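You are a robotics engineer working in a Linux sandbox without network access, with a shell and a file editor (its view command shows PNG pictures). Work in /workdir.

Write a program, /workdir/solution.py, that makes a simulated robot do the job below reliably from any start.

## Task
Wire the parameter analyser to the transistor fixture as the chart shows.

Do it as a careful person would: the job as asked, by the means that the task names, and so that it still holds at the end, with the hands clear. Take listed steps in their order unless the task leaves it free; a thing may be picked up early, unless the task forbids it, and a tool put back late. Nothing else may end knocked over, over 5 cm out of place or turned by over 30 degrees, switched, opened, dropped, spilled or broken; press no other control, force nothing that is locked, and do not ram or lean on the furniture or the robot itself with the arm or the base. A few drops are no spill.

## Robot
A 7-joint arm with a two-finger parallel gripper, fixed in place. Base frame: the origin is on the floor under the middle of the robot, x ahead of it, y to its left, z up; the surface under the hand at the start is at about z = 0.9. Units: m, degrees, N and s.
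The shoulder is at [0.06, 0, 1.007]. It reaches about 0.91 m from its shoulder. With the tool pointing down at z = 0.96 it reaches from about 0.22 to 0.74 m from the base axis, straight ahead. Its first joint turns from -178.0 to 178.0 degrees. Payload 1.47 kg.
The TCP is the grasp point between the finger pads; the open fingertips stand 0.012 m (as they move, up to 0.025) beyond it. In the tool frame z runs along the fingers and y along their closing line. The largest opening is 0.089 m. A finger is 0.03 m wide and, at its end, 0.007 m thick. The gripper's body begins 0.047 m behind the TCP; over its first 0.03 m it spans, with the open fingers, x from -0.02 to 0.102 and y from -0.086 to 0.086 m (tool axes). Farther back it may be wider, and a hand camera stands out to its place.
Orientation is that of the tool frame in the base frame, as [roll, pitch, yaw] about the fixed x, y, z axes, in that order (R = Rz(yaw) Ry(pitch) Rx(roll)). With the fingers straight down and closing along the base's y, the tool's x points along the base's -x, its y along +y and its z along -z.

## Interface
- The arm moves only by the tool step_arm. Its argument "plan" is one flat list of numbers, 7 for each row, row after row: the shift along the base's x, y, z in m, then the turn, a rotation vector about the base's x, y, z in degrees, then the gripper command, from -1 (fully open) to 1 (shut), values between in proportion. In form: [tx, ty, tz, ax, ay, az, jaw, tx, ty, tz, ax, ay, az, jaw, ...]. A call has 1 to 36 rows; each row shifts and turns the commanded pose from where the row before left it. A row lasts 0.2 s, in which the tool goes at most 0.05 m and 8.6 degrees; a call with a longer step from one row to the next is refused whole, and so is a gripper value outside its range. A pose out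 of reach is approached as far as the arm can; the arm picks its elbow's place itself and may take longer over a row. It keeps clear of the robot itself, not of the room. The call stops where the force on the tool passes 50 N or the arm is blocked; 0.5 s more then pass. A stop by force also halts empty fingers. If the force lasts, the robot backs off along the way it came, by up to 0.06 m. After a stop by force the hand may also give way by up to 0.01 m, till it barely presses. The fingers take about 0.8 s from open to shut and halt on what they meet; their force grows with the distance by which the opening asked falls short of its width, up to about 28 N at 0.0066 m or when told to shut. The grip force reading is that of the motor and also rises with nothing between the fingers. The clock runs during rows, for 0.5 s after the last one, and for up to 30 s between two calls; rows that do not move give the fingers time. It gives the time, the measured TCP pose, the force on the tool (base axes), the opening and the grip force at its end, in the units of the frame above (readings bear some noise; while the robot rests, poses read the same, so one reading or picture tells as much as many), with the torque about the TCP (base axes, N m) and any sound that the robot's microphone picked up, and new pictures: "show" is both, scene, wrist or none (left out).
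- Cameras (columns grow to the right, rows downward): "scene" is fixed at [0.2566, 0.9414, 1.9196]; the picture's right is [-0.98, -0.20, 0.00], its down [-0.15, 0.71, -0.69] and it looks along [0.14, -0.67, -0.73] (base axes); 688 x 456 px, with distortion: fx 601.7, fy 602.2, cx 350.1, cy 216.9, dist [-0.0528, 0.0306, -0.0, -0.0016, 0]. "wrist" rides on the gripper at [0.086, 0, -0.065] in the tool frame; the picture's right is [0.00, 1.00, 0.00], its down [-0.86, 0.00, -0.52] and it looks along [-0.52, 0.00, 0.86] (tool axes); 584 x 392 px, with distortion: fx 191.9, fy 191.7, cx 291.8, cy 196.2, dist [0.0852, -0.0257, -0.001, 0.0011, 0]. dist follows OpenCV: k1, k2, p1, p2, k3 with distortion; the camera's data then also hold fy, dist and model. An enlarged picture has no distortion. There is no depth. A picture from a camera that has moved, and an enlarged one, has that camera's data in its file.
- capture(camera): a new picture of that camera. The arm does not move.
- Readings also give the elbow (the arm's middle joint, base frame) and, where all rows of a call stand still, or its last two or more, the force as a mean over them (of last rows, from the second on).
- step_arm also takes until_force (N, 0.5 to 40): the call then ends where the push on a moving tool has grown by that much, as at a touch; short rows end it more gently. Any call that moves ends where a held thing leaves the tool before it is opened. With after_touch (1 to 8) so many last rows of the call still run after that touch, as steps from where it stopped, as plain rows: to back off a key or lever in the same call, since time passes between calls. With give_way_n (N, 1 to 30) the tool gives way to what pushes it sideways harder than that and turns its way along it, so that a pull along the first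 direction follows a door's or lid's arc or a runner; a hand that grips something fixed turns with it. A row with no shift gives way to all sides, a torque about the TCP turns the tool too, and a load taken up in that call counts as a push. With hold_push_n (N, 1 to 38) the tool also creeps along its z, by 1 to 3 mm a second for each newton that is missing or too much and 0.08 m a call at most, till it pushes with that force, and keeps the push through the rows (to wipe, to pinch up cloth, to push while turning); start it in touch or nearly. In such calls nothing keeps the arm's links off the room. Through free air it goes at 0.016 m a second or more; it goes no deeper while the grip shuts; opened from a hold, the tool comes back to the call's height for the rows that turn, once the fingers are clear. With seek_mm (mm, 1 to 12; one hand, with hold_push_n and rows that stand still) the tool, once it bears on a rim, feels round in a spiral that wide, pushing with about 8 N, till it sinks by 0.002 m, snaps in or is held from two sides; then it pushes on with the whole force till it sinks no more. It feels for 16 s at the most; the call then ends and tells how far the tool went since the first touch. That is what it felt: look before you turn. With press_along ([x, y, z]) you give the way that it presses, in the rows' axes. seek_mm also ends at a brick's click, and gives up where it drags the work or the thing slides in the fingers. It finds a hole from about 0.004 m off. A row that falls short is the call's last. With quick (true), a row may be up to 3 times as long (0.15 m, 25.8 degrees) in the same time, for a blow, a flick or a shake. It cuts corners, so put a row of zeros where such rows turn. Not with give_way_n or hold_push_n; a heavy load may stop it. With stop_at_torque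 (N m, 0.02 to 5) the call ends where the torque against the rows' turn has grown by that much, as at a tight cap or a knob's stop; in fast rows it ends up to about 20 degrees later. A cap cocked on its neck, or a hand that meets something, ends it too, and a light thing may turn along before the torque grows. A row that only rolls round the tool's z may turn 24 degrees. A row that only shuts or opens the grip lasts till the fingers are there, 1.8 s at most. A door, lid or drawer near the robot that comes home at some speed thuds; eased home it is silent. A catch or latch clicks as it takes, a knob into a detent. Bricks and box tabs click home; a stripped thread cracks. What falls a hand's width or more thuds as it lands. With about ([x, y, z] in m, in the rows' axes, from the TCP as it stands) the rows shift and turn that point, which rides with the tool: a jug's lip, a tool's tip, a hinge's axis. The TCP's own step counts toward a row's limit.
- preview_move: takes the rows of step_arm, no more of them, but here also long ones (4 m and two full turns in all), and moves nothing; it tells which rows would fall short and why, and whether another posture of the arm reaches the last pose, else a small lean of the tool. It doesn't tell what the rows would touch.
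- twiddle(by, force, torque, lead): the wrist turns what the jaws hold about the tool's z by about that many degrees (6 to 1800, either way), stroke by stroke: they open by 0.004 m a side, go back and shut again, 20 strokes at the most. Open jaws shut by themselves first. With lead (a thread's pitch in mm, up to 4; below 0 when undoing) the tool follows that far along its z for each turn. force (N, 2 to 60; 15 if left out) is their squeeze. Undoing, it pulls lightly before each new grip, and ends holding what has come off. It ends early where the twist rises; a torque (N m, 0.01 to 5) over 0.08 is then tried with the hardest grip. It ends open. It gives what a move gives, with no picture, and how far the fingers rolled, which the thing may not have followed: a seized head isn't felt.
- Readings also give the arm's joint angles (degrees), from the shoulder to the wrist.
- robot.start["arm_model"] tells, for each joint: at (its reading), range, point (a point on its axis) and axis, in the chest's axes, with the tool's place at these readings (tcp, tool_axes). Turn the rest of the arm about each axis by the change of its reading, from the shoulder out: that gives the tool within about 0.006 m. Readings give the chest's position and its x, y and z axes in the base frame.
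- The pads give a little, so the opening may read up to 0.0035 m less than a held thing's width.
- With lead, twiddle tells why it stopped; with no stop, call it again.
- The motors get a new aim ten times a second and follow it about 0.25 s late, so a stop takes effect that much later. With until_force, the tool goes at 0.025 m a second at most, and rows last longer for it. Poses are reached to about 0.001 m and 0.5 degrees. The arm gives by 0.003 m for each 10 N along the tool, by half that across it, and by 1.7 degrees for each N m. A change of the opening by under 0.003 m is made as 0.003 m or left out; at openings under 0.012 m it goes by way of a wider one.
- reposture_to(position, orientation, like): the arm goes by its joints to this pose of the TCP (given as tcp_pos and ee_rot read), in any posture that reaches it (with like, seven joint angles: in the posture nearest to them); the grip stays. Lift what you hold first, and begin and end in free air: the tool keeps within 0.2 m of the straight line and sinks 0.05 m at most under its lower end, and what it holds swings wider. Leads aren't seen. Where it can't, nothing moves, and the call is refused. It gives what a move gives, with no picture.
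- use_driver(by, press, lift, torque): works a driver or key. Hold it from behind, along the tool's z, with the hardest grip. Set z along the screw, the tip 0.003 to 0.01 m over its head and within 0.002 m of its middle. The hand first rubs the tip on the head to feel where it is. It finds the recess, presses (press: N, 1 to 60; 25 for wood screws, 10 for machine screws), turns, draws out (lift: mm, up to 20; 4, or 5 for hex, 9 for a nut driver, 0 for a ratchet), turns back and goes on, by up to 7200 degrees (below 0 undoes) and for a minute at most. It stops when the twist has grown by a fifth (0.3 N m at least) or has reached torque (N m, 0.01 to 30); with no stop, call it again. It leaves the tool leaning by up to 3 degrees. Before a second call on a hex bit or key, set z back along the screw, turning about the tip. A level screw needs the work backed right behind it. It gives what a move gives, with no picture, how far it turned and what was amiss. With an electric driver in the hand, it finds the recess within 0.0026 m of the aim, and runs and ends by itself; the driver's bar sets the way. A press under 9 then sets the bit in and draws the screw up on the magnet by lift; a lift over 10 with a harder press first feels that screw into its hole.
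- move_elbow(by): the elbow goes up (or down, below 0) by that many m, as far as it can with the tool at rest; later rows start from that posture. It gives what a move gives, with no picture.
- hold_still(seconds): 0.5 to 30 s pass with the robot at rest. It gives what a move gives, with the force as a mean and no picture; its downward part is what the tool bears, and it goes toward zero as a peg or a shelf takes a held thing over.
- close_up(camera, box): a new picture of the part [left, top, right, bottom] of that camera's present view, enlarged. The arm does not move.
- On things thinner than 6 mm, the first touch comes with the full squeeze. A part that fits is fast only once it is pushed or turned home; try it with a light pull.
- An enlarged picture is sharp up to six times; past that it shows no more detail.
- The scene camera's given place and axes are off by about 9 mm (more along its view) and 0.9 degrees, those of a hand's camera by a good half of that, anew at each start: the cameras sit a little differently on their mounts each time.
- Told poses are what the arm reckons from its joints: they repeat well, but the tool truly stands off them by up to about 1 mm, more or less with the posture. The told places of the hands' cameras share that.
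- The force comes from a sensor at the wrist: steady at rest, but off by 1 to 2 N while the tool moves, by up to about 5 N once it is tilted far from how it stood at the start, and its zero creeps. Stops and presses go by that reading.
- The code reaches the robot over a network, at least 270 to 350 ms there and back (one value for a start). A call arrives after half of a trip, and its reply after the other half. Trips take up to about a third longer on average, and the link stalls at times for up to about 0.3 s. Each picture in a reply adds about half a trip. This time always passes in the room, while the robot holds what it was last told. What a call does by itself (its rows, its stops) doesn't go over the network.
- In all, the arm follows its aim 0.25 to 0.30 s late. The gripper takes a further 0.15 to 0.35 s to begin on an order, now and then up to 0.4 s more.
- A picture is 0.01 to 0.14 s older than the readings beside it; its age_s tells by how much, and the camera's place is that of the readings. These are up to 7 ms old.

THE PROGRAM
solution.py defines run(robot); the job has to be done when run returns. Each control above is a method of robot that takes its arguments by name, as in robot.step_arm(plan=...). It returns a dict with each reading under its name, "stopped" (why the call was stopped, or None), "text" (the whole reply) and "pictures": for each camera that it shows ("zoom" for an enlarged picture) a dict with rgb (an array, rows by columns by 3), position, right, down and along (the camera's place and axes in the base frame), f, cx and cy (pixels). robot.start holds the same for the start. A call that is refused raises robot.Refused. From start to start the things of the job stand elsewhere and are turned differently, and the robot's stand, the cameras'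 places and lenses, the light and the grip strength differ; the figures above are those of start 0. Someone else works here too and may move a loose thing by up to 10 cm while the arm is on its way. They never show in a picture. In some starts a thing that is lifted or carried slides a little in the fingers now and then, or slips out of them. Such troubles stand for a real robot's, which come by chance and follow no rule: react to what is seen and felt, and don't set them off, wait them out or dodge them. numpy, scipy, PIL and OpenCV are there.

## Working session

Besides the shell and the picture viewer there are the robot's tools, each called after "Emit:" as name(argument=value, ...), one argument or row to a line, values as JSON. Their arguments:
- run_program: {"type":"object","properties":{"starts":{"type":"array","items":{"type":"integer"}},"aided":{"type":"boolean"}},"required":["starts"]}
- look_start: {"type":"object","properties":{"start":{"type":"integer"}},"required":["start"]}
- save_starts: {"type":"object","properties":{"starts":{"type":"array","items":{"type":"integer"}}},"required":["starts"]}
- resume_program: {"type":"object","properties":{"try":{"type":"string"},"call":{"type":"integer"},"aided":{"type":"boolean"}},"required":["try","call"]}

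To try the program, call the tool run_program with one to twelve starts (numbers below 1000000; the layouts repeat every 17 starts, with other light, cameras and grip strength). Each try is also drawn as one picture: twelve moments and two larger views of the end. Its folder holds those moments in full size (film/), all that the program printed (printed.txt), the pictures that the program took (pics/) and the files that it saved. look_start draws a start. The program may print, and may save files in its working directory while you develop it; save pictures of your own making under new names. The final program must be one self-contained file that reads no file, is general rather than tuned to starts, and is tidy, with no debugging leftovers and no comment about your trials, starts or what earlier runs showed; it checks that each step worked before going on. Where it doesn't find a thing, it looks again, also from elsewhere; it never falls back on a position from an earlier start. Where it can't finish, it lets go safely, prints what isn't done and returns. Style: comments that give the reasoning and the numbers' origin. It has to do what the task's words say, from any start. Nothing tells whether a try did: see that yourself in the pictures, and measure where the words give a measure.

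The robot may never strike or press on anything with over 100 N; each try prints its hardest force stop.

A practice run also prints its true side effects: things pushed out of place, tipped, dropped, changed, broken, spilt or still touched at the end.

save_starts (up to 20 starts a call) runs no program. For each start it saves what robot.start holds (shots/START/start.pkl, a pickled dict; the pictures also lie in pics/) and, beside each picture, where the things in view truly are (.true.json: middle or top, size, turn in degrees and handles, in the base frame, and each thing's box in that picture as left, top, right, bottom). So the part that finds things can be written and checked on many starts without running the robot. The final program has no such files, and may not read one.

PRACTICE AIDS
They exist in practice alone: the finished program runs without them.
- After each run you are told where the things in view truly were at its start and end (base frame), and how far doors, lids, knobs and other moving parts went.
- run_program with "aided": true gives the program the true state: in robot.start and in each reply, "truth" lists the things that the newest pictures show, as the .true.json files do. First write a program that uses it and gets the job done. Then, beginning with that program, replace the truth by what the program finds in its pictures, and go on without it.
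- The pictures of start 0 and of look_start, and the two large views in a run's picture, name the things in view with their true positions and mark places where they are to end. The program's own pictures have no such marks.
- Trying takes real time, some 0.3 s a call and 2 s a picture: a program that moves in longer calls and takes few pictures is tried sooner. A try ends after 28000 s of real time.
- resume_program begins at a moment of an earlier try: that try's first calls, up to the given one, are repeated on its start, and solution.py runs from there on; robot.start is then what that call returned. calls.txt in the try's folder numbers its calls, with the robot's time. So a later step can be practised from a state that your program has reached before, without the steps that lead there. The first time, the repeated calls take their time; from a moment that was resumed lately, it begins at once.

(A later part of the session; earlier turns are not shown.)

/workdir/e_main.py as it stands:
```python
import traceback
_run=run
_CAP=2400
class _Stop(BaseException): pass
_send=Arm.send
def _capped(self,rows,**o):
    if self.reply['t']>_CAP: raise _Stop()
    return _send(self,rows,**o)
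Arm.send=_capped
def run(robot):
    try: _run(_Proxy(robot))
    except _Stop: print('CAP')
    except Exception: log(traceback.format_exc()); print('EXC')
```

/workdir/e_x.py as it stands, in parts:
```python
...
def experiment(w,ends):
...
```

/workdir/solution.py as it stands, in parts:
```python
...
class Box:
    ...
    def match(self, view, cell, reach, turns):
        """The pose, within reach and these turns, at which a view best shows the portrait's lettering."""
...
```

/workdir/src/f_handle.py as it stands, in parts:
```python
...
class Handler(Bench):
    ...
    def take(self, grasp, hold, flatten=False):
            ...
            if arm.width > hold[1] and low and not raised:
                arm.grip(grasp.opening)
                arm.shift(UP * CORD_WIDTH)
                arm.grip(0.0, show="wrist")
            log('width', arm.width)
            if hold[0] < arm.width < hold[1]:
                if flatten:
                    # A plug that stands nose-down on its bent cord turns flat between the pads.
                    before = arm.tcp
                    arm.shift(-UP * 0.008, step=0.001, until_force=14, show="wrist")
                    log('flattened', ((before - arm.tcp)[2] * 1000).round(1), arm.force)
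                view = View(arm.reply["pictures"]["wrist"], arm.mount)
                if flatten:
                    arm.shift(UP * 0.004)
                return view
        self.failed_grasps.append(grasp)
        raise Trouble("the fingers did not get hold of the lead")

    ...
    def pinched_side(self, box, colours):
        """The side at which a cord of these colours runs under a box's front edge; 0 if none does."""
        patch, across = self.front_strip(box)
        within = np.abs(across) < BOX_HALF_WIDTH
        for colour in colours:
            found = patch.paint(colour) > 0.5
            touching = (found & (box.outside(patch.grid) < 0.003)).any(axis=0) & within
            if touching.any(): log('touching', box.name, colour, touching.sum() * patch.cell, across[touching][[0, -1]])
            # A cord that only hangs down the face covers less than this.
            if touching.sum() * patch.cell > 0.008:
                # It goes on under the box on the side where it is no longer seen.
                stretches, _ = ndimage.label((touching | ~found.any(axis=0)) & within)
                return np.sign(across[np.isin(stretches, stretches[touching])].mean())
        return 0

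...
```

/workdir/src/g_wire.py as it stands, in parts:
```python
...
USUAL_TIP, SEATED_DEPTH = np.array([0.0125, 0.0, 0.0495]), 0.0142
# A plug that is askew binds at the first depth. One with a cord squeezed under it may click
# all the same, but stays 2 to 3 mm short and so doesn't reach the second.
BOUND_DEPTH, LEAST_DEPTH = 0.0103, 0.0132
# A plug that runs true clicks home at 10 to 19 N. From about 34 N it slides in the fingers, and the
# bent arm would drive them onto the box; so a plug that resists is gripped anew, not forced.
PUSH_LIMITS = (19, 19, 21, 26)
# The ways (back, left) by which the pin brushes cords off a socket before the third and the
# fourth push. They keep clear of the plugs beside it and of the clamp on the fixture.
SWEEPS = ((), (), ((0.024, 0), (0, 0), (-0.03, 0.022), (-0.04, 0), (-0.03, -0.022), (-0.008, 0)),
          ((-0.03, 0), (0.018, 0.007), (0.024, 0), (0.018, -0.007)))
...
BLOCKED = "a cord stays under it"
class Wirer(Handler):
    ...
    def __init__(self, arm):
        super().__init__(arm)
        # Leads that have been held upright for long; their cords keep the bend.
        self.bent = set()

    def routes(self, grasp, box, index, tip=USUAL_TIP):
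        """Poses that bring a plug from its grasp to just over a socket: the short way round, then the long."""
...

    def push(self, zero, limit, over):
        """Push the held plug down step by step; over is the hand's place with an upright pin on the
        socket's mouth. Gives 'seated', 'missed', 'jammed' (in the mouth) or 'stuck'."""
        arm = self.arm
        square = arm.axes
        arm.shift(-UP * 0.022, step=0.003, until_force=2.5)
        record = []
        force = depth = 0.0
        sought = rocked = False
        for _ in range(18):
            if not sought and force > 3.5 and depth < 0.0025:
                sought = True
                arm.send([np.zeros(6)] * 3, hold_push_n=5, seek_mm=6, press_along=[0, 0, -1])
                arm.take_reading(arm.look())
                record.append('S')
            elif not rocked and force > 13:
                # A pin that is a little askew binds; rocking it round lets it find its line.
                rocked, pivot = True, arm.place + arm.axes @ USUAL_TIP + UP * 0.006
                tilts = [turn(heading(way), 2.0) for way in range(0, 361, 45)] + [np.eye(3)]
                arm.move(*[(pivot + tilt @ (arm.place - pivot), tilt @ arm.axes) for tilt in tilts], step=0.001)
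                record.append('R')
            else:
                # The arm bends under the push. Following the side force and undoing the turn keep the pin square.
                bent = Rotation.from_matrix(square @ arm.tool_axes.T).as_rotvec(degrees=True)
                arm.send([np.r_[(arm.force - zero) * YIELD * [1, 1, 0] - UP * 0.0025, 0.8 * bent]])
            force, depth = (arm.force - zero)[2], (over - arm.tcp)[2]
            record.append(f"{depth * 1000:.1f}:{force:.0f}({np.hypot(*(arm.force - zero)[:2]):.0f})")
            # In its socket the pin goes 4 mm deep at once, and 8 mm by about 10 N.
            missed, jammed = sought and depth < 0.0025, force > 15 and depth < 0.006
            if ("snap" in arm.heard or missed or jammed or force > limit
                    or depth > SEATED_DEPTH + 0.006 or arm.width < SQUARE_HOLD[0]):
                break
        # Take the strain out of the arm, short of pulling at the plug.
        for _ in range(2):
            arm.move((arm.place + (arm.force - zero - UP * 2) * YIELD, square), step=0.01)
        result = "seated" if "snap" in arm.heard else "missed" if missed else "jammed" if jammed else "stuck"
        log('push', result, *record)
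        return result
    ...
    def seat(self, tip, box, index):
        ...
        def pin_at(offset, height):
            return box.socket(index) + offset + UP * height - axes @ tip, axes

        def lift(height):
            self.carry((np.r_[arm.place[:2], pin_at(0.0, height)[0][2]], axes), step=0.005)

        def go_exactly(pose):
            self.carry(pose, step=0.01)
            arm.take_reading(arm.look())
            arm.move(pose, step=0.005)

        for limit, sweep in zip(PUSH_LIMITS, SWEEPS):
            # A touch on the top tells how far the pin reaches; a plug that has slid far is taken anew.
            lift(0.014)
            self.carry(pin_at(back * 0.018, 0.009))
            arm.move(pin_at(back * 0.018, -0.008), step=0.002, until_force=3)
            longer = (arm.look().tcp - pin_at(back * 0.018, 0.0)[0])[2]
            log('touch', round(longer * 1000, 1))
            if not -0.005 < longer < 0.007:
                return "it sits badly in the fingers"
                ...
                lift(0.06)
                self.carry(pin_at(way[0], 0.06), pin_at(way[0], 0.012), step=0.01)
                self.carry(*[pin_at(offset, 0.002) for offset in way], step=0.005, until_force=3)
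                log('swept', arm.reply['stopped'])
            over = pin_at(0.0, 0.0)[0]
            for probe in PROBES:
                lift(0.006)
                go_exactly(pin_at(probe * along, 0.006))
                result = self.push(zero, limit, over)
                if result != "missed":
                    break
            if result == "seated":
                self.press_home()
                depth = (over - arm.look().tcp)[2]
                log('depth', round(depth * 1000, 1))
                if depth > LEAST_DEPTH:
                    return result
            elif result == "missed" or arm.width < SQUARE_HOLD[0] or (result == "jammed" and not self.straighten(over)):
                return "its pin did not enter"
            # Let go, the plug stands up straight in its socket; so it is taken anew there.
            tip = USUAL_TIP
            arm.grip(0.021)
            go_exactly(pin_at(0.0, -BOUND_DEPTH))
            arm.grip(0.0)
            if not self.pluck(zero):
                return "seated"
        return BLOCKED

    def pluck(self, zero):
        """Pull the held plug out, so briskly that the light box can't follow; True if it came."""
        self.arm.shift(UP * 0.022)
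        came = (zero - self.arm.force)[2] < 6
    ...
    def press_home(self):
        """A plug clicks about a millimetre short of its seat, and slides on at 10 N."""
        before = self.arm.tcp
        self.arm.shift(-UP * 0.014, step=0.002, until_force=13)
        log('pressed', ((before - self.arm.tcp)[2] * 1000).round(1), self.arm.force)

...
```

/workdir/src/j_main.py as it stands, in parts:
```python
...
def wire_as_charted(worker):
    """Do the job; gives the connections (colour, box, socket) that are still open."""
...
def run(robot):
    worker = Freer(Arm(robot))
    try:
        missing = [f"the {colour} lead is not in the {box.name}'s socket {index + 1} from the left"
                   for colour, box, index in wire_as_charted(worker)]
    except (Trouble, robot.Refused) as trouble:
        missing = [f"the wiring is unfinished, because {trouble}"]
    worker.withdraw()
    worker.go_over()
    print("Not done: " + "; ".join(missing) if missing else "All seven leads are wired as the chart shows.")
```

```bash
cd /workdir; cat src/e_plugs.py src/h_free.py
```

```text
# ---------------------------------------------------------------- finding plugs

# A plug along its pin, from its middle: the relief's end, the body's two ends, the pin's tip.
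RELIEF_END, BODY_REAR, BODY_FRONT, PIN_TIP = -0.026, -0.0155, 0.0135, 0.028
PLUG_WIDTH, CORD_WIDTH = 0.013, 0.0036
# Hues (degrees) of the insulation, with the grey table as white, and how far each may stray.
HUES = {"red": (2, 13), "orange": (25, 13), "yellow": (52, 16), "green": (137, 35), "blue": (212, 25)}
COLOURS = (*HUES, "black", "white")


class Plug:
    """A plug that lies flat: its middle, the azimuth of its pin, and how well it matched."""

    def __init__(self, colour, centre, azimuth, score):
        self.colour, self.centre, self.azimuth, self.score = colour, centre, azimuth, score

    def point(self, along):
        return self.centre + along * heading(self.azimuth)

    def top(self):
        """Points of its upper side, for keeping the fingers off it."""
        across = heading(self.azimuth + 90) * PLUG_WIDTH / 2
        body = [self.point(along) + side * across for along in np.linspace(BODY_REAR, BODY_FRONT, 7) for side in (-1, 0, 1)]
        ends = [self.point(along) for along in (RELIEF_END, -0.021, 0.02, PIN_TIP)]
        return np.vstack([np.array(body) + UP * PLUG_WIDTH / 2, np.array(ends) + UP * 0.003])


def hue_and_chroma(tone):
    """These two stay as they are under a white highlight."""
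    x = tone[..., 0] - (tone[..., 1] + tone[..., 2]) / 2
    y = (tone[..., 1] - tone[..., 2]) * np.sqrt(3) / 2
    return np.degrees(np.arctan2(y, x)), np.hypot(x, y)


def ramp(values, zero_at, one_at):
    return np.clip((values - zero_at) / (one_at - zero_at), 0, 1)


class Patch:
    """A level patch as seen from above, pieced from views; tone is the colour over the table's."""

    def __init__(self, views, grid, hidden):
        self.grid = grid
        self.cell = float(np.linalg.norm(grid[0, 1] - grid[0, 0]))
        self.azimuth = azimuth_of(grid[0, 0] - grid[1, 0])
        self.tone = np.ones(grid.shape, np.float32)
        self.seen = np.zeros(grid.shape[:2], bool)
        for view in views:
            colours, seen = view.sample(grid)
            seen &= ~hidden(view, grid)
            if seen.sum() > 100:
                # Each picture has its own exposure. The table is most of its lighter half.
                light = colours[seen & (colours.sum(-1) >= np.median(colours[seen].sum(-1)))]
                self.tone[seen] = colours[seen] / np.percentile(light, 30, axis=0)
                self.seen |= seen
        # The table's own shading and glare: a median over 5 cm, more than any plug covers.
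        coarse = cv2.resize(self.tone, None, fx=self.cell / 0.004, fy=self.cell / 0.004, interpolation=cv2.INTER_AREA)
        coarse = cv2.medianBlur(np.uint8(np.clip(coarse * 150, 0, 255)), 13)
        self.ground = cv2.resize(np.float32(coarse) / 150, grid.shape[1::-1], interpolation=cv2.INTER_LINEAR)

    def on_bench(self, margin):
        """The cells that keep this far from the floor, which is warmer in colour than the table,
        and from large dark things. Patches under 6 cm across are leads."""
        light = self.ground.mean(-1)
        other = (self.ground[..., 0] - self.ground[..., 2] > 0.07 * light) | (light < 0.6)
        other = ndimage.minimum_filter(other, 2 * int(0.03 / self.cell) + 1)
        return ~ndimage.maximum_filter(other, 2 * int((0.03 + margin) / self.cell) + 1)

    def cells(self, points):
        """The rows and the columns of these points."""
        return np.array([(self.grid[0, 0] - points) @ heading(self.azimuth + way) / self.cell for way in (0, 90)])

    def at(self, values, points):
        """The values of a map over this patch at these points."""
        return ndimage.map_coordinates(np.float32(values), self.cells(points).reshape(2, -1), order=1,
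                                       mode="nearest").reshape(np.shape(points)[:-1])

    def paint(self, colour):
        """How much each cell has this colour: 1 on a lead, 0 on the table."""
        tone = cv2.GaussianBlur(self.tone, (0, 0), max(0.0005 / self.cell, 0.5))
        hue, chroma = hue_and_chroma(tone)
        saturation = chroma / tone.max(-1).clip(0.45)
        grey = ramp(saturation, 0.3, 0.18)
        if colour in HUES:
            middle, spread = HUES[colour]
            amount = ramp(np.abs(wrap(hue - middle)), spread, 0.6 * spread) * ramp(saturation, 0.15, 0.38)
        elif colour == "black":
            # Black gives 0.3 of the table's light and a shadow 0.6; from afar, blur lightens a cord.
            dark = 0.55 if self.cell > 0.001 else 0.38
            amount = grey * ramp(tone.mean(-1) / self.ground.mean(-1).clip(0.6), dark + 0.23, dark)
        else:
            # White is only a seventh lighter than the table and a little warmer; the shadow
            # round it counts against the surroundings and so helps.
            step = tone - self.ground
            amount = grey * np.clip((step.mean(-1) + step[..., 0] - step[..., 2] - 0.04) / 0.18, -0.1, 1)
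        return np.float32(amount * self.seen)

    def anything(self):
        """How much each cell is covered by a lead of whatever colour."""
        return np.max([self.paint(colour) for colour in COLOURS], axis=0)

    def foreign(self, colour):
        """The points that are covered by leads of other colours."""
        own = ndimage.maximum_filter(self.paint(colour) > 0.2, 2 * int(0.001 / self.cell) + 1)
        return self.grid[(self.anything() > 0.7) & ~own]

    def shows_pin(self, plug):
        """Whether a thin line stands out ahead of a plug; shadows and glare have none."""
        profile = self.at(self.tone.mean(-1), level_grid(plug.point(0.021), plug.azimuth, 0.005, 0.007, 0.0005)).mean(0)
        return np.abs(2 * profile[8:-8] - profile[5:-11] - profile[11:-5]).max() > 0.1


def plug_filter(cell, angle, blur):
    """Weights that sum to about 1 on a plug's paint; angle is the pin's, from the patch's top."""
    reach = int(0.044 / cell)
    down, right = cell * np.mgrid[-reach:reach + 1, -reach:reach + 1]
    c, s = np.cos(np.radians(angle)), np.sin(np.radians(angle))
    along, aside = -down * c - right * s, np.abs(down * s - right * c)
    half = PLUG_WIDTH / 2

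    def zone(rear, front, inner, outer):
        inside = np.minimum(np.minimum(along - rear, front - along), np.minimum(aside - inner, outer - aside))
        weights = np.clip(inside / cell + 0.5, 0, 1)
        return weights / weights.sum()

    body = zone(BODY_REAR, BODY_FRONT, -1, half) * 0.75
    # The relief and the cord share the body's colour and the pin doesn't: that tells the ends apart.
    cord = zone(RELIEF_END - 0.012, BODY_REAR, -1, 0.0025) * 0.25
    flanks = zone(BODY_REAR, BODY_FRONT, half + blur, half + blur + 0.004) * 0.7
    nose = zone(BODY_FRONT + blur, BODY_FRONT + blur + 0.008, -1, half) * 0.25
    shoulders = zone(BODY_REAR - blur - 0.008, BODY_REAR - blur, 0.0045, half + 0.003) * 0.2
    return np.float32(body + cord - flanks - nose - shoulders)


def find_plugs(patch, colour, blur, least=0.42):
    """The plugs of this colour in a patch, best first. blur is the doubt about their outline."""
    paint = patch.paint(colour)
    best, angles = np.full(paint.shape, -1.0), np.zeros(paint.shape)
    for angle in range(0, 360, 10):
        score = cv2.filter2D(paint, -1, plug_filter(patch.cell, angle, blur), borderType=cv2.BORDER_CONSTANT)
        angles[score > best] = angle
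        best = np.maximum(best, score)
    # A real plug lies on the light table, unlike a key of the keyboard.
    best *= ramp(patch.ground.mean(-1), 0.5, 0.65)
    # It also has a cord, unlike a stripe of floor tape. Gaps where other cords cross are bridged.
    pieces, _ = ndimage.label(ndimage.maximum_filter(paint > 0.3, 2 * int(0.003 / patch.cell) + 1), np.ones((3, 3)))
    tops = np.argwhere((best == ndimage.maximum_filter(best, int(0.025 / patch.cell))) & (best > least))
    plugs = []
    margin, slack = int(0.044 / patch.cell), int(np.ceil(0.003 / patch.cell))
    padded = np.pad(paint, margin + slack)
    for row, column in tops:
        window = padded[row:row + 2 * (margin + slack) + 1, column:column + 2 * (margin + slack) + 1]
        fits = [(peak(cv2.matchTemplate(window, plug_filter(patch.cell, angle, blur), cv2.TM_CCORR)), angle)
                for angle in angles[row, column] + np.arange(-9, 9.1, 1.5)]
        (down, right, _), angle = max(fits, key=lambda fit: fit[0][2])
        centre = grid_point(patch.grid, row + down - slack, column + right - slack)
        extent = np.linalg.norm(patch.grid[pieces == pieces[row, column]] - centre, axis=1).max()
        score = best[row, column] * (1.0 if extent > 0.05 else 0.8)
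        plugs.append(Plug(colour, centre, wrap(patch.azimuth + angle), float(score)))
    return sorted(plugs, key=lambda plug: -plug.score)


def find_cord(patch, colour):
    """Points on the middle line of this colour's cord where it runs fairly straight, and its azimuths."""
    paint = patch.paint(colour)
    half_width = cv2.distanceTransform(np.uint8(paint > 0.45), cv2.DIST_L2, 5) * patch.cell
    smooth = cv2.GaussianBlur(paint, (0, 0), 0.001 / patch.cell)
    # Squared, the gradients on a cord's two flanks agree; their mean gives its direction.
    square = (cv2.Sobel(smooth, -1, 1, 0) + 1j * cv2.Sobel(smooth, -1, 0, 1)) ** 2
    mean = ndimage.gaussian_filter(square, 0.006 / patch.cell)
    straight = np.abs(mean) > 0.8 * ndimage.gaussian_filter(np.abs(square), 0.006 / patch.cell)
    widest = ndimage.maximum_filter(half_width, 2 * int(0.003 / patch.cell) + 1)
    middle = straight & (half_width > 0.001) & (half_width > widest - 0.5 * patch.cell) & (widest < 0.0032)
    # Short pieces are glints or grain.
    pieces, count = ndimage.label(ndimage.maximum_filter(middle, 2 * int(0.003 / patch.cell) + 1), np.ones((3, 3)))
    spans = [0.0] + [np.hypot(a.stop - a.start, b.stop - b.start) * patch.cell for a, b in ndimage.find_objects(pieces)]
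    middle &= np.array(spans)[pieces] > 0.03
    return patch.grid[middle], patch.azimuth - np.degrees(np.angle(mean[middle])) / 2


def trace_cord(patch, colour, ends):
    """The row in which a cord passes each column of a patch, and nan beyond its two ends.
    It is the path between the ends that gathers the most paint, so it bridges crossings."""
    paint = patch.paint(colour)
    (row, first), (last_row, last) = sorted(np.rint(patch.cells(np.array(ends)).T).astype(int), key=lambda cell: cell[1])
    total, steps = -np.abs(np.arange(len(paint)) - row), []
    for column in range(first + 1, last + 1):
        options = np.array([np.roll(total, step) - 0.05 * step * step for step in range(-2, 3)])
        steps.append(options.argmax(0) - 2)
        total = options.max(0) + paint[:, column]
    rows = np.full(paint.shape[1], np.nan)
    rows[last] = last_row
    for column in range(last, first, -1):
        rows[column - 1] = (rows[column] - steps.pop()[int(rows[column])]) % len(paint)
    return rows


def cords_on_top(patch, ends):
    """For each colour, the colours that lie across it: a crossing has the upper cord's colour."""
    rows = {colour: trace_cord(patch, colour, pair) for colour, pair in ends.items() if len(pair) == 2}

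    def tone(colours, where):
        return np.median([patch.tone[np.int32(rows[colour][where]), where] for colour in colours], axis=(0, 1))

    on_top = {colour: [] for colour in ends}
    for pair in combinations(rows, 2):
        gap = rows[pair[0]] - rows[pair[1]]
        if (gap < -1).any() and (gap > 1).any() and (np.abs(gap) <= 1).any():
            crossing = tone(pair, np.abs(gap) <= 1)
            upper, lower = sorted(pair, key=lambda colour: np.linalg.norm(tone([colour], rows[colour] >= 0) - crossing))
            on_top[lower].append(upper)
    return on_top


# ---------------------------------------------------------------- a cord that is caught under a box

# The boxes stand on four low feet, this far in from the corners. A cord that runs behind a front
# foot can't be drawn out, since its plug is thicker than the gap under the box. So the box is
# tipped on its rear feet and slid back until its front feet have stepped over the cord.
FOOT_INSET = 0.02
FOOT_ASIDE = BOX_HALF_WIDTH - FOOT_INSET
WHEELBASE = BOX_BACK - FOOT_INSET
# Tipped by this many degrees, a box rests on its rear edge too. Then it slides without jerks.
STEP_TILT = 15
# The handle is a plug in the middle socket, held high on its body at this place between the pads.
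HANDLE_HEIGHT, HANDLE_PAD = 0.023, np.array([0.0, 0.0, 0.012])
# Lift alone would take about what a seated plug holds, 14 N. So the pads face nearly fore and aft,
# and add a tipping moment by turning ahead of the box by the plug's play in its socket (degrees).
HANDLE_SWING, HANDLE_LEAN, HANDLE_PLAY = 60, 30, 6
# A box of 34 N slides under 20 N; much more means that it has met something.
MOST_DRAG = 30


class Freer(Wirer):
    """Frees a lead that is caught under a box."""

    def plugs_beside(self, box, side):
        """The plugs on the table at this side of a box, best first."""
        self.go_over()
        patch = self.look_down(box.point(-0.03, side * (BOX_HALF_WIDTH + 0.05)), self.azimuth, 0.11)
        plugs = [plug for colour in COLOURS for plug in find_plugs(patch, colour, 0.001, 0.55)] if patch else []
        log('beside', [(p.colour, box.local(p.centre)[:2], round(p.azimuth, 1), round(p.score, 2)) for p in plugs])
        return sorted(plugs, key=lambda plug: -plug.score)

    def caught_plug(self, box, side):
        """A plug at this side of a box whose cord runs under the box, or None."""
        for plug in self.plugs_beside(box, side):
            if (box.local(plug.centre)[0] > -BOX_FRONT and box.outside(plug.centre) > 0.012
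                    and min(box.outside(plug.point(along)) for along in (-0.06, -0.1, -0.14)) < -0.005):
                return plug
        return None

    def track(self, box, shift):
        """Measure a box from the hand that holds it, after that has moved by this much."""
        view = self.arm.look()
        box.pose[:3] += shift
        guess = box.pose.copy()
        # The plug swivels in its socket, so the hand doesn't know how the box has turned.
        for swing in (0, 6, -6, 12, -12):
            box.pose = guess + [0, 0, 0, swing, 0]
            sightings = [seen for seen in sightings_in(view, self.boxes, 0.008) if self.boxes[seen[1]] is box]
            if len(sightings) > 1:
                adjust(sightings, self.boxes, self.arm.mount, False)
                return
        box.pose = guess
        log('unseen')

    def slide(self, box, side, goal, tilt):
        """Slide a box to a goal pose by the plug in its middle socket, tipped by this much."""
        arm, level = self.arm, box.centre[2]
        back, left = heading(box.azimuth), heading(box.azimuth + 90)
        square = lean(box.azimuth + side * HANDLE_SWING, HANDLE_LEAN)
        across_pads = side * heading(box.azimuth + side * HANDLE_SWING)
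        handle = box.centre + UP * HANDLE_HEIGHT

        def arc(angle, height):
            """How tipping moves a point at this height over the sockets."""
            lever = UP * (box.height + height) - back * WHEELBASE
            return turn(left, angle) @ lever - lever

        def hand(point, angle=0.0, lead=0.0):
            """The tool's pose on a handle that would be at this point if the box stood flat."""
            axes = turn(left, angle) @ turn(across_pads, lead) @ square
            return point + arc(angle, HANDLE_HEIGHT) - axes @ HANDLE_PAD, axes

        def held():
            return arm.tcp + arm.tool_axes @ HANDLE_PAD

        def tipped():
            return np.degrees(max(box.centre[2] - level, 0.0) / WHEELBASE) * (tilt > 0)

        approach = [hand(handle - square[:, 2] * 0.06 + UP * 0.07), hand(handle - square[:, 2] * 0.06)]
        if not self.stage(*approach, hand(handle), hand(goal[:3] + UP * HANDLE_HEIGHT, tilt)):
            raise Trouble(f"the {box.name} is out of reach")
        arm.opening = 0.032
        if not (arm.move(*approach) and arm.move(hand(handle), step=0.005, until_force=6)):
            raise Trouble(f"the way to the {box.name} is blocked")
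        zero, arm.heard = arm.force, ""
        arm.grip(0.0)
        last, aim = held(), handle.copy()
        log('handle', arm.width, (arm.force - zero).round(1))
        try:
            if not ANY_HOLD[0] < arm.width < ANY_HOLD[1]:
                raise Trouble(f"the plug in the {box.name} was not gripped")
            if tilt:
                # The arm gives a few millimetres under the load.
                aim += back * 0.003 + UP * 0.002
                arm.move(hand(aim, 0, HANDLE_PLAY), hand(aim, tilt / 2, HANDLE_PLAY), hand(aim, tilt, HANDLE_PLAY / 2), step=0.0015)
            for _ in range(30):
                self.track(box, held() - last)
                last, load = held(), zero - arm.force
                missing = (goal[:3] - box.centre + arc(tipped(), 0.0)) * [1, 1, 0]
                log('go', 'miss', (missing[:2] * 1000).round(1), 'tipped', round(tipped(), 1), 'hand', round((last - handle)[2] * 1000, 1), 'yaw', round(box.azimuth - goal[3], 1),
                    'load', load.round(1), 'w', arm.width, arm.heard)
                if "pop" in arm.heard or np.linalg.norm(load) > MOST_DRAG:
                    raise Trouble("the plug came out" if "pop" in arm.heard else f"the {box.name} is stuck")
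                if tipped() < 0.35 * tilt:
                    raise Trouble(f"the {box.name} did not tip")
                if missing @ back * np.sign((goal[:3] - handle) @ back) < 0.003:
                    return
                if tilt:
                    # On its rear feet the box steers like a trailer that is pushed by its drawbar.
                    steer = -1.5 * WHEELBASE * np.radians(goal[3] - box.azimuth) / max(missing @ back, 0.015)
                    aim += min(missing @ back, 0.006) * (heading(box.azimuth) + heading(box.azimuth + 90) * np.clip(steer, -0.6, 0.6))
                else:
                    aim += missing * min(0.012 / np.linalg.norm(missing), 1)
                arm.move(hand(aim, tilt, HANDLE_PLAY / 2 * (tilt > 0)), step=0.003)
            raise Trouble(f"the {box.name} did not get there")
        finally:
            # However far the box has come, set it down there and take the strain out of the arm.
            angle = tipped()
            box.pose[:3] -= arc(angle, 0.0)
            aim = held() - arc(angle, HANDLE_HEIGHT)
            arm.move(hand(aim, angle / 2), hand(aim), step=0.002)
            for _ in range(3):
                log('ease', (arm.force - zero).round(1), arm.heard)
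                if np.linalg.norm(arm.force - zero) > 4:
                    arm.shift((arm.force - zero) * YIELD)
            self.press_home()
            arm.grip(0.032)
            arm.move((arm.place - square[:, 2] * 0.06, square), (arm.place - square[:, 2] * 0.06 + UP * 0.08, square))
            self.overlook()
            self.measure(box, box.pose)

    def lies_in_front(self, box, colour):
        """Whether this cord is seen to pass in front of a box's left and of its right front foot."""
        patch, across = self.front_strip(box)
        found = (patch.paint(colour) > 0.4).any(axis=0)
        shares = np.array([found[np.abs(across - side * FOOT_ASIDE) < 0.02].mean() for side in (1, -1)])
        log('in front', shares)
        return shares > 0.7

    def step_over(self, box, side, plug, handle):
        """Step a box back over the cord of this plug and slide it home again."""
        home = box.pose.copy()
        # A lead lies nearly straight. Each foot goes so far that its line shows in front of the box.
        near, far = box.local(np.array([plug.centre, plug.point(-0.3)]))
        line = near[0] + (np.array([FOOT_ASIDE, -FOOT_ASIDE]) - near[1]) * (far[0] - near[0]) / (far[1] - near[1])
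        steps = np.clip(line + BOX_FRONT + 0.008, 0.02, 0.09)

        def move_box(steps, tilt):
            goal = home + np.r_[heading(home[3]) * steps.mean(), np.degrees((steps[1] - steps[0]) / (2 * FOOT_ASIDE)), 0]
            log('===== slide', steps, tilt)
            self.wire([handle])
            if handle[2] in box.plugged:
                self.slide(box, side, goal, tilt)

        feet = np.array([FOOT_ASIDE, -FOOT_ASIDE])
        for _ in range(4):
            # A box that stops short may have gone far enough, so the cord decides.
            self.persist(lambda: move_box(steps, STEP_TILT), 1)
            clear = self.lies_in_front(box, plug.colour)
            if clear.all():
                break
            steps = (box.point(0.0, feet) - box.point(0.0, feet, home)) @ heading(home[3]) + np.where(clear, 0.006, 0.018)
        # On the way home the feet push the cord ahead of them; going a little too far leaves it in the open.
        for back in (-0.015, 0.015):
            self.persist(lambda: move_box(np.full(2, back), 0), 3)

    def free_leads(self, ends):
        """Free the leads that run under a box or that it stands on."""
        for box, side in zip(self.boxes, (1, -1)):
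            plug = self.caught_plug(box, side)
            if plug:
                self.step_over(box, side, plug, next(end for end in ends if end[1:] == (box, SOCKETS // 2)))
            self.unpinch(box, [colour for colour in COLOURS if colour not in box.plugged.values()])
```

```bash
cd /workdir; cat src/i_chart.py; cat runs/055_start131/printed.txt
```

```text
# ---------------------------------------------------------------- reading the chart

# The chart stands about this far behind the sockets and leans back by this many degrees. That
# only serves to see it roughly square; its colour bars then give its exact lie.
CHART_BACK, CHART_LEAN, CHART_CELL = 0.19, 10, 0.001
# Its print, in lengths of a colour bar: the rows' pitch, and how far from a bar's left end the
# analyser's and the fixture's socket are named.
ROW_PITCH = 0.22
NAME_COLUMNS = ((-0.66, -0.03), (1.03, 1.40))


def find_bars(colours, seen):
    """Left and right end (column, row) of each hue's bar in an upright picture of the chart."""
    colours = cv2.GaussianBlur(colours, (0, 0), 1.0)
    # The paper is the lightest colourless thing about.
    darkest = colours.min(-1) * seen
    tone = colours / np.median(colours[darkest >= np.percentile(darkest, 92)], axis=0)
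    hue, chroma = hue_and_chroma(tone)
    nearest = np.argmin([np.abs(wrap(hue - middle)) for middle, _ in HUES.values()], axis=0)
    bars = {}
    for number, colour in enumerate(HUES):
        # Closing along the bar bridges the word that is printed on it.
        paint = np.uint8(seen & (nearest == number) & (chroma > 0.2) & (chroma > 0.35 * tone.max(-1)))
        paint = cv2.morphologyEx(paint, cv2.MORPH_CLOSE, np.ones((1, 55)))
        for outline in cv2.findContours(paint, cv2.RETR_EXTERNAL, cv2.CHAIN_APPROX_SIMPLE)[0]:
            middle, size, angle = cv2.minAreaRect(outline)
            length, height = max(size), min(size)
            half = length / 2 * heading(angle if size[0] > size[1] else angle + 90)[:2]
            # A bar is about 15 cm long and a ninth as high.
            if (0.1 < length * CHART_CELL < 0.22 and 6 * height < length < 14 * height
                    and cv2.contourArea(outline) > 0.6 * length * height and abs(half[0]) > 0.45 * length):
                bars[colour] = np.array([middle - half, middle + half])[::1 if half[0] > 0 else -1]
    return bars


def chart_layout(view, plane):
    """Each hue's row, counted from the topmost, and a map from (bar lengths, rows) to points; or None."""
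    bars = find_bars(*view.sample(plane))
    if len(bars) < len(HUES):
        return None
    colours = sorted(bars, key=lambda colour: bars[colour][:, 1].mean())
    ends = np.array([bars[colour] for colour in colours])
    gaps = np.diff(ends[..., 1].mean(1)) / (ROW_PITCH * np.linalg.norm(ends[:, 1] - ends[:, 0], axis=1).mean())
    rows = np.r_[0, np.cumsum(np.rint(gaps))].astype(int)
    homography, _ = cv2.findHomography(np.float64([(end, row) for row in rows for end in (0, 1)]), ends.reshape(-1, 2))
    if homography is None:
        return None

    def points(across, down):
        cells = cv2.perspectiveTransform(np.stack(np.meshgrid(np.float64(across), np.float64(down)), -1), homography)
        return grid_point(plane, cells[..., 1:], cells[..., :1])

    return dict(zip(rows, colours)), points


def word_in(ink):
    """The word in the middle of a patch (ink is bright), cut to its outline and brought to one size."""
    ink = cv2.GaussianBlur(ink - np.median(ink), (0, 0), 0.8)
    height, width = ink.shape
    pieces, _ = ndimage.label(ink > 0.5 * np.percentile(ink[height // 4:-height // 4, width // 4:-width // 4], 97))
    # Neighbouring words and the paper's edge run out of the patch, and grain is small.
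    letters = np.array([(rows.start, columns.start, rows.stop, columns.stop) for rows, columns in ndimage.find_objects(pieces)
                        if 0 < rows.start < rows.stop - 0.15 * height and rows.stop < height
                        and 0 < columns.start and columns.stop < width])
    if not len(letters):
        return np.zeros((24, 48), np.float32)
    (top, left), (bottom, right) = letters[:, :2].min(0), letters[:, 2:].max(0)
    return cv2.GaussianBlur(cv2.resize(ink[top:bottom, left:right], (48, 24)), (0, 0), 1.0)


def socket_names(box):
    """Pictures of the names that are printed in front of a box's sockets."""
    ink = box.grey(box.portrait) * (-1 if box.name == "analyser" else 1)
    back, left = np.moveaxis(box.local(box.top_grid(box.pose, 0.0, PORTRAIT_CELL))[..., :2], -1, 0)
    band = ink[(back[:, 0] < -0.012) & (back[:, 0] > -0.046)]
    return [word_in(band[:, np.abs(left[0] - (SOCKETS // 2 - index) * PITCH) < 0.021]) for index in range(SOCKETS)]


def chart_in(view, plane, boxes):
    """(colour, analyser's socket, fixture's socket) for each row; None unless all of it reads clearly."""
    layout = chart_layout(view, plane)
    if not layout:
        return None
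    hues, points = layout
    # The black and the white row may lie above, between or below the others.
    for first in range(max(hues) - SOCKETS + 1, 1):
        rows, sockets = range(first, first + SOCKETS), []
        for box, (start, stop) in zip(boxes, NAME_COLUMNS):
            # Chart and boxes share their type, so the names are matched as pictures.
            words = [word_in(-view.sample(points(np.arange(start, stop, 0.004), row + np.linspace(-0.8, 0.8, 88)))[0].mean(-1))
                     for row in rows]
            names = socket_names(box)
            scores = np.array([[correlate(word, name)[0, 0] * bool(name.any()) for name in names] for word in words])
            log('chart', box.name, scores.argmax(1), scores.max(1).round(2), (scores.max(1) - np.sort(scores)[:, -2]).round(2))
            if scores.max(1).min() > 0.6 and len(set(scores.argmax(1))) == SOCKETS:
                sockets.append(scores.argmax(1).tolist())
        plain = sorted(set(rows) - set(hues), key=lambda row: view.sample(points([0.1, 0.15, 0.85, 0.9], [row]))[0].mean())
        if len(sockets) == 2 and len(plain) == 2:
            colours = {**hues, plain[0]: "black", plain[1]: "white"}
            return list(zip([colours[row] for row in rows], *sockets))
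    return None


def read_chart(bench):
    """Look at the chart, from several places if need be, until it reads clearly."""
    arm, middle = bench.arm, sum(box.centre for box in bench.boxes) / 2
    slope = turn(bench.left, CHART_LEAN) @ UP
    plane = (middle + bench.ahead * CHART_BACK + slope * np.arange(0.36, -0.1, -CHART_CELL)[:, None, None]
             + bench.left * np.arange(0.5, -0.5, -CHART_CELL)[:, None])
    for near, aside in product((0.13, 0.2, 0.08), (0.0, 0.14, -0.14)):
        # The hand can't lean much further without twisting the arm; the wide lens still takes the chart in.
        arm.move(camera_pose(middle - bench.ahead * near + bench.left * aside + UP * (0.32 + 0.4 * near), bench.azimuth, 28))
        layout = chart_layout(arm.look(), plane)
        if layout:
            hues, points = layout
            close = arm.look_at(points([NAME_COLUMNS[0][0], NAME_COLUMNS[1][1]], [max(hues) - SOCKETS, SOCKETS]))
            chart = chart_in(close, plane, bench.boxes)
            if chart:
                return chart
    raise Trouble("the chart could not be read")


All seven leads are wired as the chart shows.
```

```bash
cd /workdir; python3 - <<'E'
import re
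p='src/g_wire.py'; s=open(p).read()
s=s.replace('''# A plug that is askew binds at the first depth. One with a cord squeezed under it may click
# all the same, but stays 2 to 3 mm short and so doesn't reach the second.
BOUND_DEPTH, LEAST_DEPTH = 0.0103, 0.0132
# A plug that runs true clicks home at 10 to 19 N. From about 34 N it slides in the fingers, and the
# bent arm would drive them onto the box; so a plug that resists is gripped anew, not forced.
PUSH_LIMITS = (19, 19, 21, 26)
''','''# The socket's spring holds a plug up at the first depth. One with a cord squeezed under it may
# click all the same, but stays 2 to 3 mm short and so doesn't reach the second.
BOUND_DEPTH, LEAST_DEPTH = 0.0103, 0.0132
# A plug that runs true passes the spring at 10 to 24 N. From about 34 N it slides in the fingers, and
# the bent arm would drive them onto the box; so a plug that resists is gripped anew, not forced.
MOST_PUSH = 26
''')
s=s.replace("def push(self, zero, limit, over):","def push(self, zero, over):")
s=s.replace('''        force = depth = 0.0
        sought = rocked = False
''','''        force, depth, limit = 0.0, 0.0, MOST_PUSH
        sought = rocked = False
''')
s=s.replace('''            if ("snap" in arm.heard or missed''','''            if depth > BOUND_DEPTH + 0.0015:
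                # Past the spring it needs no more force, unless a cord lies under it.
                limit = min(limit, max(force + 4, 19))
            if ("snap" in arm.heard or missed''')
s=s.replace("for limit, sweep in zip(PUSH_LIMITS, SWEEPS):","for sweep in SWEEPS:")
s=s.replace("self.push(zero, limit, over)","self.push(zero, over)")
s=s.replace('''            if not self.pluck(zero):
                return "seated"
        return BLOCKED''','''            if not self.pluck(zero):
                # A very tight socket lifts its box before it lets go; the plug gets a last push and stays.
                if self.push(zero, pin_at(0.0, 0.0)[0]) != "seated":
                    self.faults.append(f"the plug in the {box.name}'s socket {index + 1} from the left did not click home")
                self.press_home()
                return "seated"
        return BLOCKED''')
s=s.replace('''        self.bent = set()
''','''        self.bent = set()
        self.faults = []
''')
# dev-only lines get a marker
s=s.replace("        record = []\n","        record = []  # dev\n").replace("record.append('S')","record.append('S')  # dev").replace("record.append('R')","record.append('R')  # dev")
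s=s.replace('''[:2]):.0f})")\n''','''[:2]):.0f})")  # dev\n''')
s=s.replace("        before = self.arm.tcp\n","        before = self.arm.tcp  # dev\n")
open(p,'w').write(s)
p='src/f_handle.py'; s=open(p).read()
s=s.replace("                    before = arm.tcp\n","                    before = arm.tcp  # dev\n")
s=s.replace("across[touching][[0, -1]])\n","across[touching][[0, -1]])  # dev\n")
open(p,'w').write(s)
p='src/j_main.py'; s=open(p).read()
s=s.replace('''                   for colour, box, index in wire_as_charted(worker)]''','''                   for colour, box, index in wire_as_charted(worker)] + worker.faults''')
open(p,'w').write(s)
E
cat > strip.py <<'E'
import re,glob
s=''.join(open(f).read().strip('\n')+'\n\n\n' for f in sorted(glob.glob('/workdir/src/[a-z]_*.py')))
out=[l for l in s.split('\n') if not (re.match(r'\s*log\(',l) or l.rstrip().endswith('# dev'))]
open('/workdir/solution.py','w').write('\n'.join(out).rstrip('\n')+'\n')
E
cat > mk.sh <<'E'
#!/bin/sh
# usage: mk.sh [experiment.py]  (dev build) ; mk.sh final
cd /workdir
if [ "$1" = final ]; then python3 strip.py; else cat src/[a-z]_*.py src/dev.py $1 > solution.py; fi
python3 -m py_compile solution.py && wc -l solution.py
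E
sed -i 's/_CAP=2400/_CAP=3200/' e_main.py
./mk.sh final; grep -n "log(\|record\|# dev" solution.py; python3 -m pyflakes solution.py 2>&1 | head; awk '{ if (length($0)>125) c++ } END {print c}' solution.py; awk '{ if (length($0)>120) c++ } END {print c}' solution.py; diff bak/src_055/g_wire.py src/g_wire.py
```

```text
python3.13: No module named pyflakes
14
28
5,6c5,6
< # A plug that is askew binds at the first depth. One with a cord squeezed under it may click
< # all the same, but stays 2 to 3 mm short and so doesn't reach the second.
---
> # The socket's spring holds a plug up at the first depth. One with a cord squeezed under it may
> # click all the same, but stays 2 to 3 mm short and so doesn't reach the second.
8,10c8,10
< # A plug that runs true clicks home at 10 to 19 N. From about 34 N it slides in the fingers, and the
< # bent arm would drive them onto the box; so a plug that resists is gripped anew, not forced.
< PUSH_LIMITS = (19, 19, 21, 26)
---
> # A plug that runs true passes the spring at 10 to 24 N. From about 34 N it slides in the fingers, and
> # the bent arm would drive them onto the box; so a plug that resists is gripped anew, not forced.
> MOST_PUSH = 26
28a29
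>         self.faults = []
42c43
<     def push(self, zero, limit, over):
---
>     def push(self, zero, over):
48,49c49,50
<         record = []
<         force = depth = 0.0
---
>         record = []  # dev
>         force, depth, limit = 0.0, 0.0, MOST_PUSH
56c57
<                 record.append('S')
---
>                 record.append('S')  # dev
62c63
<                 record.append('R')
---
>                 record.append('R')  # dev
68c69
<             record.append(f"{depth * 1000:.1f}:{force:.0f}({np.hypot(*(arm.force - zero)[:2]):.0f})")
---
>             record.append(f"{depth * 1000:.1f}:{force:.0f}({np.hypot(*(arm.force - zero)[:2]):.0f})")  # dev
70a72,74
>             if depth > BOUND_DEPTH + 0.0015:
>                 # Past the spring it needs no more force, unless a cord lies under it.
>                 limit = min(limit, max(force + 4, 19))
115c119
<         for limit, sweep in zip(PUSH_LIMITS, SWEEPS):
---
>         for sweep in SWEEPS:
136c140
<                 result = self.push(zero, limit, over)
---
>                 result = self.push(zero, over)
152a157,160
>                 # A very tight socket lifts its box before it lets go; the plug gets a last push and stays.
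>                 if self.push(zero, pin_at(0.0, 0.0)[0]) != "seated":
>                     self.faults.append(f"the plug in the {box.name}'s socket {index + 1} from the left did not click home")
>                 self.press_home()
169c177
<         before = self.arm.tcp
---
>         before = self.arm.tcp  # devSorry: IndentationError: unexpected indent (solution.py, line 1697)
```

View /workdir/runs/055_start140/film.png

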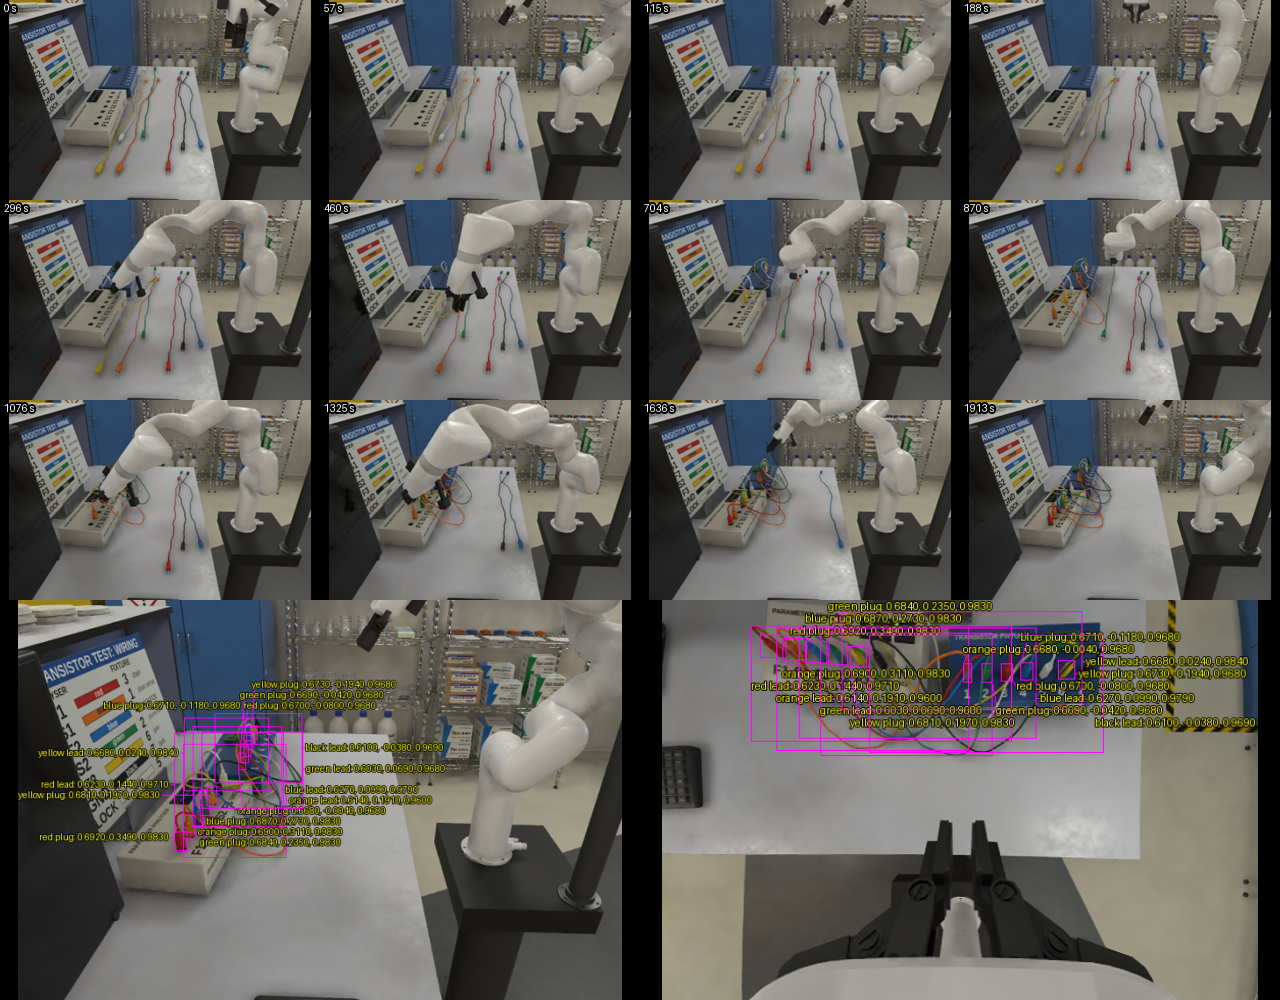

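```bash
cd /workdir; python3 - <<'E'
p='src/h_free.py'; s=open(p).read()
s=s.replace("""round(box.azimuth - goal[3], 1),
                    'load'""","""round(box.azimuth - goal[3], 1), 'load'""")
open(p,'w').write(s)
E
./mk.sh final; grep -n "log(\|record\|# dev" solution.py; awk '{ if (length($0)>120) print NR": "length($0)": "$0 }' solution.py
cat > unused.py <<'E'
import ast,collections
src=open('/workdir/solution.py').read(); t=ast.parse(src)
loads=collections.Counter(); attrs=collections.Counter()
for n in ast.walk(t):
    if isinstance(n,ast.Name) and isinstance(n.ctx,ast.Load): loads[n.id]+=1
    if isinstance(n,ast.Attribute) and isinstance(n.ctx,ast.Load): attrs[n.attr]+=1
for n in t.body:
    if isinstance(n,(ast.FunctionDef,ast.ClassDef)) and not loads[n.name]: print('unused',n.name)
    if isinstance(n,ast.Assign):
        for m in ast.walk(n):
            if isinstance(m,ast.Name) and isinstance(m.ctx,ast.Store) and not loads[m.id]: print('unused',m.id)
    if isinstance(n,(ast.Import,ast.ImportFrom)):
        for a in n.names:
            if not loads[a.asname or a.name]: print('unused import',a.name)
    if isinstance(n,ast.ClassDef):
        for f in n.body:
            if isinstance(f,ast.FunctionDef) and not attrs[f.name] and f.name!='__init__': print('unused method',f.name)
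for n in ast.walk(t):
    if isinstance(n,ast.Attribute) and isinstance(n.ctx,ast.Store) and not attrs[n.attr]: print('unused attr',n.attr)
    if isinstance(n,ast.FunctionDef):
        l={m.id for m in ast.walk(n) if isinstance(m,ast.Name) and isinstance(m.ctx,ast.Load)}
        st={m.id for m in ast.walk(n) if isinstance(m,ast.Name) and isinstance(m.ctx,ast.Store)}|{a.arg for a in n.args.args}|{m.name for m in ast.walk(n) if isinstance(m,ast.ExceptHandler) and m.name}
        for x in st-l-{'_','self'}: print('unused local',n.name,x)
import builtins,symtable
g=symtable.symtable(src,'s','exec'); top={s.get_name() for s in g.get_symbols() if s.is_assigned() or s.is_imported() or s.is_namespace()}
def walk(tb):
    for s in tb.get_symbols():
        if s.is_global() and s.get_name() not in top and not hasattr(builtins,s.get_name()): print('undefined',tb.get_name(),s.get_name())
    for c in tb.get_children(): walk(c)
walk(g)
E
python3 unused.py
```

```text
1919 solution.py
190: 125:             if self.reply["stopped"] or "out of reach" in self.reply["text"] or np.linalg.norm(self.tcp - self.place) > 0.04:
669: 124:         body = [self.point(along) + side * across for along in np.linspace(BODY_REAR, BODY_FRONT, 7) for side in (-1, 0, 1)]
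831: 121:     (row, first), (last_row, last) = sorted(np.rint(patch.cells(np.array(ends)).T).astype(int), key=lambda cell: cell[1])
901: 125:         x, y, z = np.abs((points - place) @ axes[:, 0]), np.abs((points - place) @ axes[:, 1]), (points - place) @ axes[:, 2]
995: 126:         self.map = Patch([view, *halves], level_grid(self.ahead * 0.5 + level, self.azimuth, 0.32, 0.62, 0.0015), self.hidden)
1008: 121:         for toward, tilt, after in ((azimuth, 0, then), (azimuth, 0, ()), (self.azimuth, 0, ()), (self.azimuth, 25, ())):
1034: 132:             doubts = sum(other.colour == colour and np.linalg.norm(other.centre - plug.centre) < 0.02 for other in self.false_plugs)
1035: 133:             return (min(plug.score, 0.75) + 0.15 * side * (plug.centre @ self.left) + 0.2 * self.is_tucked(plug) * (plug.score > 0.6)
1059: 124:         tops = [np.c_[plug.top()[:, :2], np.minimum(plug.top()[:, 2], self.table + PLUG_WIDTH)] for plug in self.plugs_near]
1061: 127:                 and not any(np.linalg.norm(grasp.point - other.point) < 0.005 and abs(wrap(grasp.azimuth - other.azimuth)) < 15
1078: 122:                    else product((0, 180), (60, PICK_TILT, 30, 15, 0), (0, 10, -10, 15, -15, 20, -20), range(-40, 41, 10)))
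1081: 125:                 yield Grasp(self.on_table(plug.centre), plug.azimuth + flip + skew, tilt, roll, opening + 0.0004 * abs(skew))
1172: 123:         allowed = self.map.on_bench(0.06) & (distance > 0.04) & (self.in_front(grid) > 0.09) & (self.in_front(grid) < 0.24)
1180: 126:         cost = 3 * clutter + distance + 1.5 * np.maximum(-way @ heading(azimuth), 0) + ramp(near, 0.055, 0.03) + 10 * ~allowed
1239: 138:         grid = level_grid(self.on_table(box.point(-BOX_FRONT - 0.05, 0.0)) + UP * 0.002, box.azimuth, 0.05, BOX_HALF_WIDTH + 0.02, 0.0008)
1429: 123:                     self.faults.append(f"the plug in the {box.name}'s socket {index + 1} from the left did not click home")
1522: 127:                 away, side = (analyser, 1) if fixture.outside(self.lost_at) < analyser.outside(self.lost_at) else (fixture, -1)
1567: 133:         views = [self.arm.look_at([middle - self.ahead * (front + a) + self.left * (left + b) for a in (0, 0.19) for b in (0, 0.26)])
1585: 126:         for colour in sorted(COLOURS, key=lambda colour: (not self.seated_ends(colour), self.in_front(plugs[colour]).mean())):
1588: 135:         return sorted(ends, key=lambda end: (order.index(end[0]), np.linalg.norm(plugs[end[0]] - end[1].socket(end[2]), axis=1).max()))
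1692: 132:                 arm.move(hand(aim, 0, HANDLE_PLAY), hand(aim, tilt / 2, HANDLE_PLAY), hand(aim, tilt, HANDLE_PLAY / 2), step=0.0015)
1706: 134:                     aim += min(missing @ back, 0.006) * (heading(box.azimuth) + heading(box.azimuth + 90) * np.clip(steer, -0.6, 0.6))
1742: 121:             goal = home + np.r_[heading(home[3]) * steps.mean(), np.degrees((steps[1] - steps[0]) / (2 * FOOT_ASIDE)), 0]
1754: 122:             steps = (box.point(0.0, feet) - box.point(0.0, feet, home)) @ heading(home[3]) + np.where(clear, 0.006, 0.018)
1829: 126:     letters = np.array([(rows.start, columns.start, rows.stop, columns.stop) for rows, columns in ndimage.find_objects(pieces)
1857: 127:             words = [word_in(-view.sample(points(np.arange(start, stop, 0.004), row + np.linspace(-0.8, 0.8, 88)))[0].mean(-1))
1863: 123:         plain = sorted(set(rows) - set(hues), key=lambda row: view.sample(points([0.1, 0.15, 0.85, 0.9], [row]))[0].mean())
1878: 125:         arm.move(camera_pose(middle - bench.ahead * near + bench.left * aside + UP * (0.32 + 0.4 * near), bench.azimuth, 28))
unused method on_plane
unused run
unused local find_cord count
unused local persist trouble
unused local cord_grasp cost
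undefined top self
undefined top across
undefined top body
undefined top ends
undefined top along
undefined top side
```

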